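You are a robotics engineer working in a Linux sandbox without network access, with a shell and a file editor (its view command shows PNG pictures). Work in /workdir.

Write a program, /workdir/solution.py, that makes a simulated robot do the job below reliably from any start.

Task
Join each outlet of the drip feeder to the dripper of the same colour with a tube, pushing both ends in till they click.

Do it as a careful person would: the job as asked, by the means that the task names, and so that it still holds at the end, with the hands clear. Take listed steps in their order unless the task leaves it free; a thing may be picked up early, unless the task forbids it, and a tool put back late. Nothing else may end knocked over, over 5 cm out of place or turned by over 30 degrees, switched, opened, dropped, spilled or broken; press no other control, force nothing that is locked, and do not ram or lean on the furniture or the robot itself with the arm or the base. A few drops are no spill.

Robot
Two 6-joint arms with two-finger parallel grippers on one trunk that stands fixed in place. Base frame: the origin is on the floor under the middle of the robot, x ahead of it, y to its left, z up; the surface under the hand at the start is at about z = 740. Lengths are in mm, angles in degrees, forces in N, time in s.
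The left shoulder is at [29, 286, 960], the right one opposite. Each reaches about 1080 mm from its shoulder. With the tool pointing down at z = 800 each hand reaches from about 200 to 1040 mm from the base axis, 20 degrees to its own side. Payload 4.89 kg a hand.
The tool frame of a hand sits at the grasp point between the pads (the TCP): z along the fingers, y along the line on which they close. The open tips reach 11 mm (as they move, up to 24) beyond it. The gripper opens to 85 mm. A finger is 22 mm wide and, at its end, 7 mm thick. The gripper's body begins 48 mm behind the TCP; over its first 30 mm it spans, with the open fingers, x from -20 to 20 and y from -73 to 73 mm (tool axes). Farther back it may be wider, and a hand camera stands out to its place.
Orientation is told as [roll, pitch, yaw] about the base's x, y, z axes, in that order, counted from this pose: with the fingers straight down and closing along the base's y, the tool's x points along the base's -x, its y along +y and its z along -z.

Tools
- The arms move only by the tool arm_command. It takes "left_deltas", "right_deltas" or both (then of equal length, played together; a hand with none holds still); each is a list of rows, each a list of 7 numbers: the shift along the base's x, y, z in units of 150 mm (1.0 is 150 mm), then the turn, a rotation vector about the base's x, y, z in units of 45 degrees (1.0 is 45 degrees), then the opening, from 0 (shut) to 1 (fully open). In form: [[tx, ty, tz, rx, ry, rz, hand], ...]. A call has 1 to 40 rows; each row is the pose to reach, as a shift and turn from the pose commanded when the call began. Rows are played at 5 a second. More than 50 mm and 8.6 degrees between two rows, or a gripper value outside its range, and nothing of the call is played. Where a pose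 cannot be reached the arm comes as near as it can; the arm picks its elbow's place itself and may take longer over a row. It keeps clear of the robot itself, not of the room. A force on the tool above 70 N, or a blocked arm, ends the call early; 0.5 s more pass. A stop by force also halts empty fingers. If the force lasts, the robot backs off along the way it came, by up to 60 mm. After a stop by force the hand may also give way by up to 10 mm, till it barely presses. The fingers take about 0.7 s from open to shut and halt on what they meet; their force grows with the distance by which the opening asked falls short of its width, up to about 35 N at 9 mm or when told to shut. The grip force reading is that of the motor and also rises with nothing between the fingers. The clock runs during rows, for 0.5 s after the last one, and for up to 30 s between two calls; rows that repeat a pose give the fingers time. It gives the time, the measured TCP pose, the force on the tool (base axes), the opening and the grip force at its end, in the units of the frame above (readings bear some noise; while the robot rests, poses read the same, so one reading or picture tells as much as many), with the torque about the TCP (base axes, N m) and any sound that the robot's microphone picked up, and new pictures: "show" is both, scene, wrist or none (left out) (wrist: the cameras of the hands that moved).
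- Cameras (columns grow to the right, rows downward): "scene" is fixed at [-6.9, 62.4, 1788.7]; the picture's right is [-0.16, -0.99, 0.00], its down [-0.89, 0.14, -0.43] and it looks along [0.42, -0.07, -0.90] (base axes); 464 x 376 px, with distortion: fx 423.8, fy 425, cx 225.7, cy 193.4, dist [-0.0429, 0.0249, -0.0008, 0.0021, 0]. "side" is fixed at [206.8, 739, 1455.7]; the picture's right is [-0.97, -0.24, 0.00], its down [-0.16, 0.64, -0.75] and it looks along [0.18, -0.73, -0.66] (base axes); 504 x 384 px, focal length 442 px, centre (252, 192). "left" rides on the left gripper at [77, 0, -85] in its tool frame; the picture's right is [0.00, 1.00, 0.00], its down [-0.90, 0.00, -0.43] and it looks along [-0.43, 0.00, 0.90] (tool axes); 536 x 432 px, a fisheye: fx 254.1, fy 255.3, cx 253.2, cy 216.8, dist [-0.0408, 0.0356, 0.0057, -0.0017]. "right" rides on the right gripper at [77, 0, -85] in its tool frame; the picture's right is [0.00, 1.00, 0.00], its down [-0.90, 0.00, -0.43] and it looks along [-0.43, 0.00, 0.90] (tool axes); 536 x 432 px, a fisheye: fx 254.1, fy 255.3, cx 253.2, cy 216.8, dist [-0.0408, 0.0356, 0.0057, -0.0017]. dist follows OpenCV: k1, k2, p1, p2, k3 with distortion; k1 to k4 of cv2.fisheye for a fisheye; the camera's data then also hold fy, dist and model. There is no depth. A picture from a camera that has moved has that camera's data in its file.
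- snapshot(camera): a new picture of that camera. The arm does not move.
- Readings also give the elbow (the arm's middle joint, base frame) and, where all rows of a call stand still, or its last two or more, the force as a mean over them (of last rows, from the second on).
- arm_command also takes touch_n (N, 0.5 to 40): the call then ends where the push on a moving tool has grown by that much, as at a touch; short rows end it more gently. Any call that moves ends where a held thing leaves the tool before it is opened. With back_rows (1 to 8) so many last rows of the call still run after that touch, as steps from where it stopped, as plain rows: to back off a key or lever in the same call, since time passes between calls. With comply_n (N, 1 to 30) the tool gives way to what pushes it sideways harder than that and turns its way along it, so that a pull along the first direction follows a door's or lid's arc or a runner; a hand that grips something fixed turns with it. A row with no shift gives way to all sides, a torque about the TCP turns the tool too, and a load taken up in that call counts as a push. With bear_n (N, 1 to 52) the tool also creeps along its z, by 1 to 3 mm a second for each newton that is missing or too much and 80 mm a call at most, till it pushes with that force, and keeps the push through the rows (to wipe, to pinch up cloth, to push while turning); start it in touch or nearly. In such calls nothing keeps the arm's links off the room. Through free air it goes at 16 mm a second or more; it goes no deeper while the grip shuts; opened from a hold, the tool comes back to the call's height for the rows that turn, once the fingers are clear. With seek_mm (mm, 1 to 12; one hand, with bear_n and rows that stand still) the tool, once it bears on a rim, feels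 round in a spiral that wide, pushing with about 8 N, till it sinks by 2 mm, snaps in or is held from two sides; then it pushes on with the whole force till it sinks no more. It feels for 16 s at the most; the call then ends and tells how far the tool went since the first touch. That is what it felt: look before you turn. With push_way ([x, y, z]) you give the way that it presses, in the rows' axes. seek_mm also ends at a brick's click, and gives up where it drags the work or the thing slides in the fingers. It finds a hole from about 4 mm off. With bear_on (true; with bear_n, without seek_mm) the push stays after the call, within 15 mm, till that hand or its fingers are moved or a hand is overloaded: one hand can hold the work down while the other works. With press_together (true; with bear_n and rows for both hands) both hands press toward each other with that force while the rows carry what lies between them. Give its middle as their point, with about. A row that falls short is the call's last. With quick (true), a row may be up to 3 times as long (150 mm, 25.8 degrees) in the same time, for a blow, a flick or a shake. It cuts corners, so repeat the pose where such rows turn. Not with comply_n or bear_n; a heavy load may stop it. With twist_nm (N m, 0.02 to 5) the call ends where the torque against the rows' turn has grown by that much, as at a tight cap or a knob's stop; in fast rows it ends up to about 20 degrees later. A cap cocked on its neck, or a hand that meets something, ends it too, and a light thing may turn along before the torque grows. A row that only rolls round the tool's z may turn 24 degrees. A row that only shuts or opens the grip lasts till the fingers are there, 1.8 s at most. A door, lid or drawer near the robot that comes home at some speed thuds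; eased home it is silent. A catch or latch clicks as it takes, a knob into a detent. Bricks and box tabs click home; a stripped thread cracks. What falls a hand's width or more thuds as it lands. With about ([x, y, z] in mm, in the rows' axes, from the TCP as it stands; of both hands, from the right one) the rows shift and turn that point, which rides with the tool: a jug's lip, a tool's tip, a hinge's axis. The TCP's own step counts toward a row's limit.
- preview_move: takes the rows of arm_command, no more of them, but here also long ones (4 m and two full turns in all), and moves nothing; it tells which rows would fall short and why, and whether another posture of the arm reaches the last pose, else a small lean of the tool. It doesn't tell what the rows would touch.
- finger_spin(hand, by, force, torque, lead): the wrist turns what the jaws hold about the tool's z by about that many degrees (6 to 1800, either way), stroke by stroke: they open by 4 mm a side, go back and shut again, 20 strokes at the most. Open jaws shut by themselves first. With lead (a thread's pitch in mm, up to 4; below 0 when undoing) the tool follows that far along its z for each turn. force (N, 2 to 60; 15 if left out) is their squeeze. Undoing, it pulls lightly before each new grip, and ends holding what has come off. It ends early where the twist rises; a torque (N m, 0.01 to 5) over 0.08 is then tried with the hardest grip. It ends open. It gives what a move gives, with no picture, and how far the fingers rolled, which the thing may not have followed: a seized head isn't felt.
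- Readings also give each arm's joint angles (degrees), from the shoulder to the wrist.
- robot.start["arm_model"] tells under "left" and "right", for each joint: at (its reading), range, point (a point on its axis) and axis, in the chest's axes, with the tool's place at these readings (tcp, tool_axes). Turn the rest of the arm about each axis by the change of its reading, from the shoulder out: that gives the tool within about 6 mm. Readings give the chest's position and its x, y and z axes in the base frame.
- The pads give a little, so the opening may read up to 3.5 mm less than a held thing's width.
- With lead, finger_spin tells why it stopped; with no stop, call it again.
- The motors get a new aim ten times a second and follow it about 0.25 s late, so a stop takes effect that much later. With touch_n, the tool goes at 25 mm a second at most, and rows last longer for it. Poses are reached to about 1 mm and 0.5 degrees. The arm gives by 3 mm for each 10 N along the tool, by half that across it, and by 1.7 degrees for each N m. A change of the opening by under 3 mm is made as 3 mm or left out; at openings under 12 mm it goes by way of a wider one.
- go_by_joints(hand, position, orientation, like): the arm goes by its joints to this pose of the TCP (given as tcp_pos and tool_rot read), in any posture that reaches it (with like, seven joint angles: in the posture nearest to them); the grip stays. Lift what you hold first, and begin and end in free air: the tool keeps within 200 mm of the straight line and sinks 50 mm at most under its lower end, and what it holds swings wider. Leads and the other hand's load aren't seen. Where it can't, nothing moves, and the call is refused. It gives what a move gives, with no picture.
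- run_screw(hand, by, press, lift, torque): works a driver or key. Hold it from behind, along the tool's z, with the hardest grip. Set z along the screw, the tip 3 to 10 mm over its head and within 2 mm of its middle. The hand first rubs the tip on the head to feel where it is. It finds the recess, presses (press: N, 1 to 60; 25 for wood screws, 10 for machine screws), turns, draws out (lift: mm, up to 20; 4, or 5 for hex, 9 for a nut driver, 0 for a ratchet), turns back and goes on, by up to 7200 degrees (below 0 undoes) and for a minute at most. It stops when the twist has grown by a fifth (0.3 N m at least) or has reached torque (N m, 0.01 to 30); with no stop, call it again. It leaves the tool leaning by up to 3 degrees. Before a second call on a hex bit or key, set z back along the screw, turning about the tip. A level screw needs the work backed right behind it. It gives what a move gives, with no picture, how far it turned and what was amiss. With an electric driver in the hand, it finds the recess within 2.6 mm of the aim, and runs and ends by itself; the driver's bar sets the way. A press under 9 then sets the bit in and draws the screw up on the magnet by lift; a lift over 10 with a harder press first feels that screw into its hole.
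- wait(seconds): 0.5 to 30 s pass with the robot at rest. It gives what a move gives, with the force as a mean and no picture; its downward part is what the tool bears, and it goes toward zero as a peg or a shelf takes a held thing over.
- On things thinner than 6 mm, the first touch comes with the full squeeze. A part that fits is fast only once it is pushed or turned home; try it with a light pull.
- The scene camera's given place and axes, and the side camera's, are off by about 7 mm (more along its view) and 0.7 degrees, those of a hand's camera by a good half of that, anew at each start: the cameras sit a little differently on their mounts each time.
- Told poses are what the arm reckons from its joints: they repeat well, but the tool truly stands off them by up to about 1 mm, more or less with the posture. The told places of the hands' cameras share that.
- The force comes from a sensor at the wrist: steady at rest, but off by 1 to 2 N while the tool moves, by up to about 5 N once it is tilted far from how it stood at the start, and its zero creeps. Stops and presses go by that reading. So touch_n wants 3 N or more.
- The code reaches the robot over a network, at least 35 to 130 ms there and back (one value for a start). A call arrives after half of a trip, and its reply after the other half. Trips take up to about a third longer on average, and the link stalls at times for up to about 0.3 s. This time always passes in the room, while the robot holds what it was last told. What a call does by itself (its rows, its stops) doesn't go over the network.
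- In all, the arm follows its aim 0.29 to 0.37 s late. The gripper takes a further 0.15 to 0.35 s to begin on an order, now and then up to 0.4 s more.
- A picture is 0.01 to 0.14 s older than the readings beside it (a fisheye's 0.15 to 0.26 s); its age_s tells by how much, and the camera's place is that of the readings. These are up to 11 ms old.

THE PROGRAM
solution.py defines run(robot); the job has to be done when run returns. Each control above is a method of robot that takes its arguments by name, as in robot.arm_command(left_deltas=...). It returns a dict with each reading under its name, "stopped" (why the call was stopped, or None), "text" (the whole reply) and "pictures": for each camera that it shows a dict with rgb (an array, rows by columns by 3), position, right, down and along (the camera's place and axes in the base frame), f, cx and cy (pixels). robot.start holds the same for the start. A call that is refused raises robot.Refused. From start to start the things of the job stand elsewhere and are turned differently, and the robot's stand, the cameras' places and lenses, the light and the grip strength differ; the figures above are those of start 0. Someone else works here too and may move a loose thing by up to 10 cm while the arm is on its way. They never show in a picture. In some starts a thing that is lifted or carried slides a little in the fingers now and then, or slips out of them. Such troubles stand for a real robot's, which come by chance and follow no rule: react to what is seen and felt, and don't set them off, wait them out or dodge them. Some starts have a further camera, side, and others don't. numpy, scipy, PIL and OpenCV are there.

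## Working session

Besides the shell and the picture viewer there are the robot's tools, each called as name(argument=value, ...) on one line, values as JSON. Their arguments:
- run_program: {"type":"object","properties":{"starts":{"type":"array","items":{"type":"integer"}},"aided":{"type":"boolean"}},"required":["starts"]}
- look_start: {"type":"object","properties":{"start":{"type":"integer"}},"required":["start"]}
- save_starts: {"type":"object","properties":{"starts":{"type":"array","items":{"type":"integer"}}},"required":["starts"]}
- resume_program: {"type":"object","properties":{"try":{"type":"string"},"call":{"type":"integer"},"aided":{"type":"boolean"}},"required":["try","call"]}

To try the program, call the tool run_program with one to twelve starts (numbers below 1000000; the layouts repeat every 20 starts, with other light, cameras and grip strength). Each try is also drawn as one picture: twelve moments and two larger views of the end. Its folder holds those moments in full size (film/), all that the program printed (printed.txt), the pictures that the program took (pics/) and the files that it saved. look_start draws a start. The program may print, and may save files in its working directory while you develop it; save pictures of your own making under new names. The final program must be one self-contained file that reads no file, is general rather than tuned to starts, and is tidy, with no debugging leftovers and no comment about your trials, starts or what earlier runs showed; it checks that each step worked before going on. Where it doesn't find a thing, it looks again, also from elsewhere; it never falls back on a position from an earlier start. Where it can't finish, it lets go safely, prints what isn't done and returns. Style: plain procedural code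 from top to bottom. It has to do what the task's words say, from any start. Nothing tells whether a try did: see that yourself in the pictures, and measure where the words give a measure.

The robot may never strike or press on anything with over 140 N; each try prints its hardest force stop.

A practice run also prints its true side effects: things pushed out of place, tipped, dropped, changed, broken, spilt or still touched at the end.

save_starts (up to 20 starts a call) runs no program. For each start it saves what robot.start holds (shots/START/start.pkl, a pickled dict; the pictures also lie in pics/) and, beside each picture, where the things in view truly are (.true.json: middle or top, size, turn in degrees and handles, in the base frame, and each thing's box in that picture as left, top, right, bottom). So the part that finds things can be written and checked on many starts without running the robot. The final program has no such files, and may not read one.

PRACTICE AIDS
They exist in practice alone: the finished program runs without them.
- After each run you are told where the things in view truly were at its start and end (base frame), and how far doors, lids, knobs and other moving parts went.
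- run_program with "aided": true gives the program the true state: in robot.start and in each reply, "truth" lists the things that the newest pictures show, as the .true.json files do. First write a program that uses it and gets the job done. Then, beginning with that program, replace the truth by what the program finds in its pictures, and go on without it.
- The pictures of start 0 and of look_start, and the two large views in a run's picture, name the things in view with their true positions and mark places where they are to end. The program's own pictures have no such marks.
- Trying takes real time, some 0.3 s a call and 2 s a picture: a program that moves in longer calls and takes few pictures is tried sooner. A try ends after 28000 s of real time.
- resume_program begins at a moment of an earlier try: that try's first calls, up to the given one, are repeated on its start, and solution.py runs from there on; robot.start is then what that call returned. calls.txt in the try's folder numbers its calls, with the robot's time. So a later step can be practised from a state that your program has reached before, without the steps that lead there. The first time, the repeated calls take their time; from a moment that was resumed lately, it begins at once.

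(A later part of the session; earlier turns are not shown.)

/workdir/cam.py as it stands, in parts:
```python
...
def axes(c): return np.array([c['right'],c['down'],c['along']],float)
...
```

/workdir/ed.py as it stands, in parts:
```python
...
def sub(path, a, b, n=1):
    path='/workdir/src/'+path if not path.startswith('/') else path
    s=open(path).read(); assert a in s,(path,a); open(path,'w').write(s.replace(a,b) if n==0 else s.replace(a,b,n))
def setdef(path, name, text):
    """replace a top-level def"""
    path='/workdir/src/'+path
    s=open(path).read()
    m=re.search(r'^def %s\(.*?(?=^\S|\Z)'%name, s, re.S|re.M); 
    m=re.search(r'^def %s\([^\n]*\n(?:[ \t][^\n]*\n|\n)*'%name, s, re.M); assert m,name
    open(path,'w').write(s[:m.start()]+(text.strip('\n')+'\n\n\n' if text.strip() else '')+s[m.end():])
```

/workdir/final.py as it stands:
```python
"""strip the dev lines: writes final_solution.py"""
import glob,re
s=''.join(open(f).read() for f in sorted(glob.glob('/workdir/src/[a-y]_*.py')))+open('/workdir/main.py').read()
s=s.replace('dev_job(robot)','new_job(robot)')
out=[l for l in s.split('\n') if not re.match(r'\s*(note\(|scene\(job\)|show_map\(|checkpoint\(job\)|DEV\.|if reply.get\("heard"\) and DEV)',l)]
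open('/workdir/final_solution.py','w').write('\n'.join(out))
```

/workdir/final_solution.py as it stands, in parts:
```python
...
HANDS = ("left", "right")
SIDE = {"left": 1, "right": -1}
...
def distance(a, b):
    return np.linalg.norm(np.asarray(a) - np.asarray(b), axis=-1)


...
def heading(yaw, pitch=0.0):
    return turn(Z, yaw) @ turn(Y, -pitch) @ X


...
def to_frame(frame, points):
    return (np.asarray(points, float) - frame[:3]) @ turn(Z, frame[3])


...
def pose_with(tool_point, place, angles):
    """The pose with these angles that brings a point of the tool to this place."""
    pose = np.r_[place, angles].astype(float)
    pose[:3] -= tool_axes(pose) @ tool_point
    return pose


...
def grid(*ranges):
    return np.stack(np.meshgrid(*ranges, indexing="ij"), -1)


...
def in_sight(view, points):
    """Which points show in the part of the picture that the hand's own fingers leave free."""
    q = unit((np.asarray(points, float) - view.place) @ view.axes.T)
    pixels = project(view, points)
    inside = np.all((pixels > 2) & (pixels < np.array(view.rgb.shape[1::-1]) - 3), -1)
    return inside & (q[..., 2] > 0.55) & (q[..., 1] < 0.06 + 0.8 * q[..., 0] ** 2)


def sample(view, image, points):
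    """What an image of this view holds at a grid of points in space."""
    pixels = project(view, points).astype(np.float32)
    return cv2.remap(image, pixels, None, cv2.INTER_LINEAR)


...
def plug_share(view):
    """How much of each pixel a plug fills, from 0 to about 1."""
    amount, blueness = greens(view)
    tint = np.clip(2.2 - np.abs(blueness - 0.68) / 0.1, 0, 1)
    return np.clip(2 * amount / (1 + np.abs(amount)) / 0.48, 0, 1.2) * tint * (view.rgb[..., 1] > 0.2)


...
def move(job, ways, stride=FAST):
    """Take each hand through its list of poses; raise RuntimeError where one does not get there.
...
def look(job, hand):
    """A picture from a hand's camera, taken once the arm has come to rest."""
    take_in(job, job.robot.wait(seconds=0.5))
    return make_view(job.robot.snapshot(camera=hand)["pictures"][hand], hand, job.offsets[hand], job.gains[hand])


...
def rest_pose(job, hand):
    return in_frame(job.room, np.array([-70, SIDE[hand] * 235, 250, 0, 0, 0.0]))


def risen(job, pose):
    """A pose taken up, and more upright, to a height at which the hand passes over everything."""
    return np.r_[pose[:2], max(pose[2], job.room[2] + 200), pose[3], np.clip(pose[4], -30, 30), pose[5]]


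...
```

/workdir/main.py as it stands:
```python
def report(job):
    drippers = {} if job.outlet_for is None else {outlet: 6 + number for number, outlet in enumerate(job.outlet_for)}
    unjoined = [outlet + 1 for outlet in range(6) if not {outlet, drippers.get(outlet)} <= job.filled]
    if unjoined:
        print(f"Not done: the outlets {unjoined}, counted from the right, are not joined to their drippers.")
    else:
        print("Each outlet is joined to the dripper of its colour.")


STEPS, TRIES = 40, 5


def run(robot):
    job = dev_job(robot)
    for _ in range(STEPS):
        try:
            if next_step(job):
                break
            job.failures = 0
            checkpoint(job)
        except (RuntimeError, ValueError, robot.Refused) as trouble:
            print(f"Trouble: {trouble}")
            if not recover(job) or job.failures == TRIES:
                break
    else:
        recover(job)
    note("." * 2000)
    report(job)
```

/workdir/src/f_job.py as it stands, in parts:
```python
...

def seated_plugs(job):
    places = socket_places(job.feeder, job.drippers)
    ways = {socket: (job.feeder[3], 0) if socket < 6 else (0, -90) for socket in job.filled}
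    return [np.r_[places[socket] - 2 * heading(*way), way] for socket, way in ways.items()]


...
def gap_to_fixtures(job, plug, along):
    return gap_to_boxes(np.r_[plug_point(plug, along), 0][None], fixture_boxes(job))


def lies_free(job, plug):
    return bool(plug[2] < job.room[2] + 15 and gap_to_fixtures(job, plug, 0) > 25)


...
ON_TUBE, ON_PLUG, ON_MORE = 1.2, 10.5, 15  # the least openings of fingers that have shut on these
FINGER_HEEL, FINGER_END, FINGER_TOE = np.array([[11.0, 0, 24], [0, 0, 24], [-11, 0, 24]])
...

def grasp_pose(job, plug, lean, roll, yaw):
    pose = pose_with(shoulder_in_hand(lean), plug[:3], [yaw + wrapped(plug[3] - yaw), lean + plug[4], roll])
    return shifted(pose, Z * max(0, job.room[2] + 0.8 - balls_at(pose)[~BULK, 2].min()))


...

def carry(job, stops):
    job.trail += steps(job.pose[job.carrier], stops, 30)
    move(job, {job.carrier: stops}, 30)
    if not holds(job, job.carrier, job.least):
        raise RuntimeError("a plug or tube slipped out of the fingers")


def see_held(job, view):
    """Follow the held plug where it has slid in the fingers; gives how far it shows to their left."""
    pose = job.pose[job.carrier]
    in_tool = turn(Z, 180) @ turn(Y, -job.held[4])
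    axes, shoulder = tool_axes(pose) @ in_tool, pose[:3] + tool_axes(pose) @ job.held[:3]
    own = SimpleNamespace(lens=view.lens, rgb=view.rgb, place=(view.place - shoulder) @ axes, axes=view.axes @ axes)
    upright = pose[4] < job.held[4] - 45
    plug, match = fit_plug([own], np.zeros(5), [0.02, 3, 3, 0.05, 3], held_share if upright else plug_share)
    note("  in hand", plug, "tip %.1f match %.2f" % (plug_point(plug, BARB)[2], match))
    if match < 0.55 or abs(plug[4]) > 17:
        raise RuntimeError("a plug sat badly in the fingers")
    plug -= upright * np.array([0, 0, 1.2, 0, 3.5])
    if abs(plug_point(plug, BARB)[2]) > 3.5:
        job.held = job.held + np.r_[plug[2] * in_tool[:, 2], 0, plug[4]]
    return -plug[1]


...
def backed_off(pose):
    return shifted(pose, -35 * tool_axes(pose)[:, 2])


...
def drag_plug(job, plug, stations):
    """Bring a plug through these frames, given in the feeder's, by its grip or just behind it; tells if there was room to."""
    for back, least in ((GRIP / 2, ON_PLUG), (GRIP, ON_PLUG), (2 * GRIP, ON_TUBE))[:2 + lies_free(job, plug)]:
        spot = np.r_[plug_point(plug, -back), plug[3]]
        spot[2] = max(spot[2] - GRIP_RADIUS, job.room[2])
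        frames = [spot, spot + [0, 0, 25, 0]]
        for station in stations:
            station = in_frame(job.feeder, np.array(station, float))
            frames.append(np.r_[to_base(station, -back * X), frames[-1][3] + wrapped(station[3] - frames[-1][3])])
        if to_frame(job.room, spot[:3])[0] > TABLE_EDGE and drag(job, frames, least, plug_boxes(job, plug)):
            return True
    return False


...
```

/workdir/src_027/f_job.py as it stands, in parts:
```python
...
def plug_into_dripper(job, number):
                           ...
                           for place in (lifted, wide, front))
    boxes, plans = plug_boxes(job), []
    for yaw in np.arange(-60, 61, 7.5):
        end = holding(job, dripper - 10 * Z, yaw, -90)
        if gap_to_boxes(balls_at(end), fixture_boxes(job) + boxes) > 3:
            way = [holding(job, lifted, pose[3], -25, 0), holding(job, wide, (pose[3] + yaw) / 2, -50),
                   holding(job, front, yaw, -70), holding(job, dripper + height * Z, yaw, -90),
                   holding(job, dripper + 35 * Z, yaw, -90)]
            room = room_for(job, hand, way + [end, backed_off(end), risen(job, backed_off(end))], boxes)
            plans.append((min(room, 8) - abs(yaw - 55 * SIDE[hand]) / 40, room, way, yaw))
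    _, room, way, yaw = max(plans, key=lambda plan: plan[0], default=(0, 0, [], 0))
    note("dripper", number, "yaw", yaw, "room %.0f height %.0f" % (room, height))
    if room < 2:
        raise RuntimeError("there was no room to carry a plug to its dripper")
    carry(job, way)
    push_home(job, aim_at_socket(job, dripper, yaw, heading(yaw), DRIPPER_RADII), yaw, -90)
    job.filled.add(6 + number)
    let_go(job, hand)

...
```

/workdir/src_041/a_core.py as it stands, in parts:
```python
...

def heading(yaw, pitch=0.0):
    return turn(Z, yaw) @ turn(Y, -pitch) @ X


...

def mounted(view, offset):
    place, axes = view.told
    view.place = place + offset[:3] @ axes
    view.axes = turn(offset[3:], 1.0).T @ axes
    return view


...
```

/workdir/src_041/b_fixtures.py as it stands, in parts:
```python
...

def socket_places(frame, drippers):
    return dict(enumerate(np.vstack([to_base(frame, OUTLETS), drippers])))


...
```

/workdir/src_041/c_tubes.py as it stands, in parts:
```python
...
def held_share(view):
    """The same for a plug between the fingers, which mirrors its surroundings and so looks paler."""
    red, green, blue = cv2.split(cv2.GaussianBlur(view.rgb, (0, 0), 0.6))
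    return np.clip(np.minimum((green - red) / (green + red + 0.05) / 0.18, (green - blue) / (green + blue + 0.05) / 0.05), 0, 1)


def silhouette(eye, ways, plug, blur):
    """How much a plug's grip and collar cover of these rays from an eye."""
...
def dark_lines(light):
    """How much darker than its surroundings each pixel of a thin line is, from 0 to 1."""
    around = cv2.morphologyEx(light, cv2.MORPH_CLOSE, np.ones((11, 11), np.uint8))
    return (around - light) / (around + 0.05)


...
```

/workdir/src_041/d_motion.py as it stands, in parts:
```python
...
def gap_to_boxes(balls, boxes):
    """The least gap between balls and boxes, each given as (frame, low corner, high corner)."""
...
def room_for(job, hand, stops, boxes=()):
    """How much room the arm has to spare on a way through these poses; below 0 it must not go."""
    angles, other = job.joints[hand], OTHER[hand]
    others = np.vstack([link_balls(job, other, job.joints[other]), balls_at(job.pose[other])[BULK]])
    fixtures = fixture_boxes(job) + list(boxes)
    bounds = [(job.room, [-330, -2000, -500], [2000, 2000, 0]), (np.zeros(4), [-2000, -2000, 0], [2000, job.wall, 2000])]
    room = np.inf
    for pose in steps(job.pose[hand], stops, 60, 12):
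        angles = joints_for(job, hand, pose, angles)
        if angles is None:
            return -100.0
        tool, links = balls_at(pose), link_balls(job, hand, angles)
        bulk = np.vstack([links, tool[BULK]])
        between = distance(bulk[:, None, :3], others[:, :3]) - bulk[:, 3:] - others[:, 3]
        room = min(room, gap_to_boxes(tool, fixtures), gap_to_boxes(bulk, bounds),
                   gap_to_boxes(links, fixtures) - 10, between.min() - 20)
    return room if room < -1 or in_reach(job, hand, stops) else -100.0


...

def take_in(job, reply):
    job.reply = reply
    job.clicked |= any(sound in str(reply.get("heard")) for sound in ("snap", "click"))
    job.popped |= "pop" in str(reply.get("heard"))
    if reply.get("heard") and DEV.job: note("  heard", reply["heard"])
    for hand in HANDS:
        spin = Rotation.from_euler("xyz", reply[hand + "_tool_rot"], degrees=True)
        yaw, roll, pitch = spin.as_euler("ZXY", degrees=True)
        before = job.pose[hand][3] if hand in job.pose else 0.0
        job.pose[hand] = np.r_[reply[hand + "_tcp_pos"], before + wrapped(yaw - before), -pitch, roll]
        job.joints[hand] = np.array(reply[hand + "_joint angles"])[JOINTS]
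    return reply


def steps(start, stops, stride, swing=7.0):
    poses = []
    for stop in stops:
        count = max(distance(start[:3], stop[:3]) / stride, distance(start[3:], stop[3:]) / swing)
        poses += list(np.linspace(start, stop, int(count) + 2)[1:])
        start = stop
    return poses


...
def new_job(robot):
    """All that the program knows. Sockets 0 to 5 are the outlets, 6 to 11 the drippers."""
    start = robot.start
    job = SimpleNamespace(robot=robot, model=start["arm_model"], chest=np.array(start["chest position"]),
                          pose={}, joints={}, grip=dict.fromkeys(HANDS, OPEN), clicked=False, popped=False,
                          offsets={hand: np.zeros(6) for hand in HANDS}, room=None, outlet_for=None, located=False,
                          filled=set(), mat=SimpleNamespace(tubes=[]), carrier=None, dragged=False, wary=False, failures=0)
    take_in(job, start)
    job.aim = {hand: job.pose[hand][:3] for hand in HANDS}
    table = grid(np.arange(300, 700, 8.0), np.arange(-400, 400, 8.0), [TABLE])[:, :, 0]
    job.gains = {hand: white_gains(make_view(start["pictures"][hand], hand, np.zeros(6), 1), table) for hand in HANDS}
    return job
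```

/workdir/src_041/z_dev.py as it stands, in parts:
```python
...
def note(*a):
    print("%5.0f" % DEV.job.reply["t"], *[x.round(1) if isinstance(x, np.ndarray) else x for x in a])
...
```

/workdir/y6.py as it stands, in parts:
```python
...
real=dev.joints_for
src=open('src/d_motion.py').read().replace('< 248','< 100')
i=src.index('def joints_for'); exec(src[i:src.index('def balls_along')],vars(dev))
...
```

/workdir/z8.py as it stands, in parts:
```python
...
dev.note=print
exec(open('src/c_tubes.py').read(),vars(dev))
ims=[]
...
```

```bash
cd /workdir && python3 - <<'E'
from ed import *
setdef('f_job.py','check_sockets','''
def shows_plug(view, plug):
    body = plug[:3] - grid([-3, 0, 3], np.arange(4, 21, 2)) @ np.array([Y, heading(*plug[3:])])
    return in_sight(view, body).all() and np.percentile(sample(view, plug_share(view), body), 85) > 0.4


def check_sockets(job):
    """Count a filled socket as empty again if no plug shows in it, from either of two places."""
    unseen = dict(zip(job.filled, seated_plugs(job)))
    for y in (50, -40):
        if unseen:
            move(job, {hand: [rest_pose(job, hand) + [50, SIDE[hand] * y, 0, 0, 15, 0]] for hand in HANDS})
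            views = [look(job, hand) for hand in HANDS]
            unseen = {socket: plug for socket, plug in unseen.items() if not any(shows_plug(view, plug) for view in views)}
            note("  unseen", list(unseen))
    job.filled, job.popped = job.filled - set(unseen), False
''')
E
python3 final.py && python3 lint.py final_solution.py && awk 'length>125{print FILENAME":"NR": "length}' final_solution.py; python3 -m pyflakes final_solution.py 2>&1 | head; grep -n "#" final_solution.py | grep -v -- "-----"
```

```text
unused: ['run']
final_solution.py:323: 128
final_solution.py:426: 126
final_solution.py:545: 126
final_solution.py:1106: 126
python3.13: No module named pyflakes
26:DRIPPERS = {"left": (6, 7, 8), "right": (9, 10, 11)}  # as sockets; the outlets are 0 to 5
29:# A plug is measured from its shoulder: the barb lies ahead of it, the grip and collar behind.
307:# A plug is (x, y, z, yaw, pitch): the middle of its shoulder and the way its barb points.
528:            folded = 158 - 0.4 * max(0, 88 - angles[4])  # past this the wrist meets the upper arm
529:            behind = points[2, 0] < -60 and SIDE[hand] * points[2, 1] < 248  # the elbow would meet the trunk
624:FAST = 45  # the stride of a move through free air
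927:ON_TUBE, ON_PLUG, ON_MORE = 1.2, 10.5, 15  # the least openings of fingers that have shut on these
1031:    # Seen from above, a plug's height is uncertain, so it is drawn toward that of one lying on the mat.
1173:ON_RIM = 2.0  # a barb that misses the hole stops before this depth
1370:            # The other hand has no room to hold the feeder beside an outlet far to its own side.
```

```bash
cd /workdir && python3 - <<'E'
from ed import *
def doc(f, head, text):
    sub(f, head+'\n', head+'\n    """'+text+'"""\n')
doc('a_core.py','def heading(yaw, pitch=0.0):','The unit vector at this yaw and this far above the level.')
doc('a_core.py','def mounted(view, offset):',"Set a view's place and axes to the told ones, shifted and turned by an offset in the camera's own axes.")
doc('b_fixtures.py','def socket_places(frame, drippers):','The middle of each socket by its number.')
doc('d_motion.py','def take_in(job, reply):','Keep the poses, joint angles and sounds of a reply.')
doc('d_motion.py','def steps(start, stops, stride, swing=7.0):','The poses along straight lines through these stops, a stride and a swing apart at the most.')
doc('f_job.py','def seated_plugs(job):','The plugs that sit in the filled sockets, in the order of job.filled.')
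doc('f_job.py','def lies_free(job, plug):','Whether a plug lies flat on the mat, away from the feeder and the planters.')
doc('f_job.py','def grasp_pose(job, plug, lean, roll, yaw):',"The pose that has a plug's grip between the finger tips and the tips just off the mat.")
doc('f_job.py','def carry(job, stops):','Move the hand that holds something, and check that it still does.')
sub('d_motion.py','''    """All that the program knows. Sockets 0 to 5 are the outlets, 6 to 11 the drippers."""
''','''    """All that the program knows. Sockets 0 to 5 are the outlets, 6 to 11 the drippers.

    The survey adds the feeder's frame, the drippers and the wall; the room is the feeder's first frame.
    The carrier is the hand that holds something, and the trail is the way that it has come since.
    """
''')
sub('f_job.py','''ON_TUBE, ON_PLUG, ON_MORE = 1.2, 10.5, 15  # the least openings of fingers that have shut on these
''','''ON_TUBE, ON_PLUG, ON_MORE = 1.2, 10.5, 15  # the least opening of fingers shut on a tube, a plug, more than a plug
''')
sub('f_job.py','''    plug -= upright * np.array([0, 0, 1.2, 0, 3.5])
''','''    plug -= upright * np.array([0, 0, 1.2, 0, 3.5])  # the paler outline of a hanging plug lies a little high
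''')
sub('c_tubes.py','''    return np.clip(np.minimum((green - red) / (green + red + 0.05) / 0.18, (green - blue) / (green + blue + 0.05) / 0.05), 0, 1)
''','''    over_red, over_blue = ((green - other) / (green + other + 0.05) for other in (red, blue))
    return np.clip(np.minimum(over_red / 0.18, over_blue / 0.05), 0, 1)
''')
sub('f_job.py','''    """Bring a plug through these frames, given in the feeder's, by its grip or just behind it; tells if there was room to."""''',
 '''    """Bring a plug by its grip, or just behind it, through frames given in the feeder's; tells if there was room to."""''')
E
python3 final.py; awk 'length>120{print FILENAME":"NR": "length" "$0}' final_solution.py
```

```text
final_solution.py:362: 125         misses = [(silhouette(eye, ways, plug, softness * size) - share) * weight for eye, ways, share, weight, size in seen]
final_solution.py:430: 126     near_green, near_black = (sliding_window_view(np.pad(image, half), (len(ticks),) * 2)[likely].reshape(-1, len(ticks) ** 2)
final_solution.py:459: 125     votes = sum(sample(view, share, lines[:, :8]).mean(1) + sample(view, dark_lines(view.rgb.max(-1)), lines[:, 10:]).mean(1)
final_solution.py:499: 121             arrived = (distance(paths[:, -1, :2], tails[k]) < 7) & (np.cos(paths[:, -1, 2] - np.radians(other[3])) > 0.7)
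final_solution.py:549: 126     edge = np.array([[11, 17.5, 24], [11, 17.5, 12], [11, 23, 6], [11, 23, -13], [15, 42, -20], [19, 65, -70], [19, 40, -92]])
final_solution.py:580: 122         gap = min(gap, (np.linalg.norm(np.maximum(beyond, 0), axis=1) + np.minimum(beyond.max(1), 0) - balls[:, 3]).min())
final_solution.py:612: 121     bounds = [(job.room, [-330, -2000, -500], [2000, 2000, 0]), (np.zeros(4), [-2000, -2000, 0], [2000, job.wall, 2000])]
final_solution.py:726: 123                           filled=set(), mat=SimpleNamespace(tubes=[]), carrier=None, dragged=False, wary=False, failures=0)
final_solution.py:862: 123             unseen = {socket: plug for socket, plug in unseen.items() if not any(shows_plug(view, plug) for view in views)}
final_solution.py:915: 121         scores = [match + bonus + (gap_to_fixtures(job, plug, -60) > 0) for (plug, match), bonus in zip(fits, (0.02, 0))]
final_solution.py:1103: 124         start, *stops = (pose_with(FINGER_END, frame[:3] + rise, [frame[3] + yaw - middle[3], tilt, 0]) for frame in frames)
final_solution.py:1343: 123             plans.append((room_for(job, hand, way + [end, backed_off(end), risen(job, backed_off(end))], boxes), way, yaw))
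final_solution.py:1375: 122         tube = min(job.mat.tubes, key=lambda tube: min(distance(to_frame(job.feeder, plug[:3]), outlet) for plug in tube))
```

```bash
cd /workdir && python3 - <<'E'
from ed import *
sub('f_job.py',"# the paler outline of a hanging plug lies a little high","# a plug that points down shows a little off its axis")
sub('c_tubes.py','''        misses = [(silhouette(eye, ways, plug, softness * size) - share) * weight for eye, ways, share, weight, size in seen]
''','''        misses = [(silhouette(eye, ways, plug, softness * size) - share) * weight
                  for eye, ways, share, weight, size in seen]
''')
sub('c_tubes.py','''    near_green, near_black = (sliding_window_view(np.pad(image, half), (len(ticks),) * 2)[likely].reshape(-1, len(ticks) ** 2)
                              for image in (green, black))
''','''    windows = (sliding_window_view(np.pad(image, half), (len(ticks),) * 2) for image in (green, black))
    near_green, near_black = (window[likely].reshape(-1, len(ticks) ** 2) for window in windows)
''')
sub('c_tubes.py','''    votes = sum(sample(view, share, lines[:, :8]).mean(1) + sample(view, dark_lines(view.rgb.max(-1)), lines[:, 10:]).mean(1)
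                for view, share in clear)
''','''    votes = sum(sample(view, share, lines[:, :8]).mean(1)
                + sample(view, dark_lines(view.rgb.max(-1)), lines[:, 10:]).mean(1) for view, share in clear)
''')
sub('c_tubes.py','''            arrived = (distance(paths[:, -1, :2], tails[k]) < 7) & (np.cos(paths[:, -1, 2] - np.radians(other[3])) > 0.7)
''','''            in_line = np.cos(paths[:, -1, 2] - np.radians(other[3])) > 0.7
            arrived = in_line & (distance(paths[:, -1, :2], tails[k]) < 7)
''')
sub('d_motion.py','''    edge = np.array([[11, 17.5, 24], [11, 17.5, 12], [11, 23, 6], [11, 23, -13], [15, 42, -20], [19, 65, -70], [19, 40, -92]])
''','''    edge = np.array([[11, 17.5, 24], [11, 17.5, 12], [11, 23, 6], [11, 23, -13],
                     [15, 42, -20], [19, 65, -70], [19, 40, -92]])
''')
sub('d_motion.py','''        gap = min(gap, (np.linalg.norm(np.maximum(beyond, 0), axis=1) + np.minimum(beyond.max(1), 0) - balls[:, 3]).min())
''','''        outside = np.linalg.norm(np.maximum(beyond, 0), axis=1) + np.minimum(beyond.max(1), 0)
        gap = min(gap, (outside - balls[:, 3]).min())
''')
sub('d_motion.py','''    bounds = [(job.room, [-330, -2000, -500], [2000, 2000, 0]), (np.zeros(4), [-2000, -2000, 0], [2000, job.wall, 2000])]
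''','''    table = job.room, [-330, -2000, -500], [2000, 2000, 0]
    wall = np.zeros(4), [-2000, -2000, 0], [2000, job.wall, 2000]
''')
sub('d_motion.py','gap_to_boxes(bulk, bounds)','gap_to_boxes(bulk, [table, wall])')
sub('d_motion.py','''filled=set(), mat=SimpleNamespace(tubes=[]), carrier=None, dragged=False, wary=False, failures=0)''',
'''filled=set(), mat=SimpleNamespace(tubes=[]), carrier=None,
                          dragged=False, wary=False, failures=0)''')
sub('f_job.py','''            unseen = {socket: plug for socket, plug in unseen.items() if not any(shows_plug(view, plug) for view in views)}
''','''            unseen = {socket: plug for socket, plug in unseen.items()
                      if not any(shows_plug(view, plug) for view in views)}
''')
sub('f_job.py','''        scores = [match + bonus + (gap_to_fixtures(job, plug, -60) > 0) for (plug, match), bonus in zip(fits, (0.02, 0))]
''','''        scores = [match + bonus + (gap_to_fixtures(job, plug, -60) > 0)
                  for (plug, match), bonus in zip(fits, (0.02, 0))]
''')
sub('f_job.py','''        start, *stops = (pose_with(FINGER_END, frame[:3] + rise, [frame[3] + yaw - middle[3], tilt, 0]) for frame in frames)
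''','''        start, *stops = (pose_with(FINGER_END, frame[:3] + rise, [frame[3] + yaw - middle[3], tilt, 0])
                         for frame in frames)
''')
sub('f_job.py','''            plans.append((room_for(job, hand, way + [end, backed_off(end), risen(job, backed_off(end))], boxes), way, yaw))
''','''            room = room_for(job, hand, way + [end, backed_off(end), risen(job, backed_off(end))], boxes)
            plans.append((room, way, yaw))
''')
sub('f_job.py','''        tube = min(job.mat.tubes, key=lambda tube: min(distance(to_frame(job.feeder, plug[:3]), outlet) for plug in tube))
''','''        tube = min(job.mat.tubes, key=lambda ends: distance(to_frame(job.feeder, np.array(ends)[:, :3]), outlet).min())
''')
sub('/workdir/main.py','def report(job):\n','def report(job):\n    """Print what is not done."""\n')
sub('/workdir/main.py','STEPS, TRIES = 40, 5\n','STEPS, TRIES = 40, 5  # the most steps in all, and the most failed ones in a row\n')
E
python3 final.py && python3 lint.py final_solution.py; awk 'length>120{print FILENAME":"NR": "length}' final_solution.py; cp -r src src_043; cp main.py src_043/main.keep; cp final_solution.py solution.py; tail -75 solution.py; grep -n "open(\|pickle\|glob\|DEV\|note(" solution.py
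```

```text
unused: ['run']
    if hand:
        set_grip(job, hand, job.grip[hand])
        set_grip(job, OTHER[hand], job.grip[OTHER[hand]])
        move(job, {OTHER[hand]: [risen(job, job.pose[OTHER[hand]]), job.parked]})
        if holds(job, hand, ON_TUBE):
            reached = distance(np.array(job.trail)[:, :3], job.pose[hand][:3]).argmin()
            move(job, {hand: job.trail[max(reached - 2, 0)::-1]}, 35)
        let_go(job, hand)
    for hand in HANDS:
        set_grip(job, hand, OPEN)
    if job.room is not None:
        go_rest(job, *HANDS)


def recover(job):
    """Clear the hands after a trouble; tells whether that worked."""
    job.failures, job.wary = job.failures + 1, True
    for _ in range(3):
        try:
            clear_hands(job)
            return True
        except (RuntimeError, job.robot.Refused) as trouble:
            print(f"Trouble while clearing the hands: {trouble}")
    return False


def empty_sockets(job):
    """The sockets still to fill, in an order in which each tube stays clear of the next ones."""
    sockets = [socket for number in (2, 0, 4, 3, 1, 5) for socket in (job.outlet_for[number], 6 + number)]
    return [socket for socket in sockets if socket not in job.filled]


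def next_step(job):
    """Look at how things stand and take the next step; tells whether the job was already done."""
    if job.popped or not job.located:
        survey(job)
    go_rest(job, *HANDS)
    if job.popped or not empty_sockets(job):
        check_sockets(job)
    look_over(job)
    sockets = empty_sockets(job)
    if sockets and sockets[0] < 6:
        start_tube(job, sockets[0])
    elif sockets:
        finish_tube(job, sockets[0] - 6)
    return not sockets


def report(job):
    """Print what is not done."""
    drippers = {} if job.outlet_for is None else {outlet: 6 + number for number, outlet in enumerate(job.outlet_for)}
    unjoined = [outlet + 1 for outlet in range(6) if not {outlet, drippers.get(outlet)} <= job.filled]
    if unjoined:
        print(f"Not done: the outlets {unjoined}, counted from the right, are not joined to their drippers.")
    else:
        print("Each outlet is joined to the dripper of its colour.")


STEPS, TRIES = 40, 5  # the most steps in all, and the most failed ones in a row


def run(robot):
    job = new_job(robot)
    for _ in range(STEPS):
        try:
            if next_step(job):
                break
            job.failures = 0
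        except (RuntimeError, ValueError, robot.Refused) as trouble:
            print(f"Trouble: {trouble}")
            if not recover(job) or job.failures == TRIES:
                break
    else:
        recover(job)
    report(job)
```

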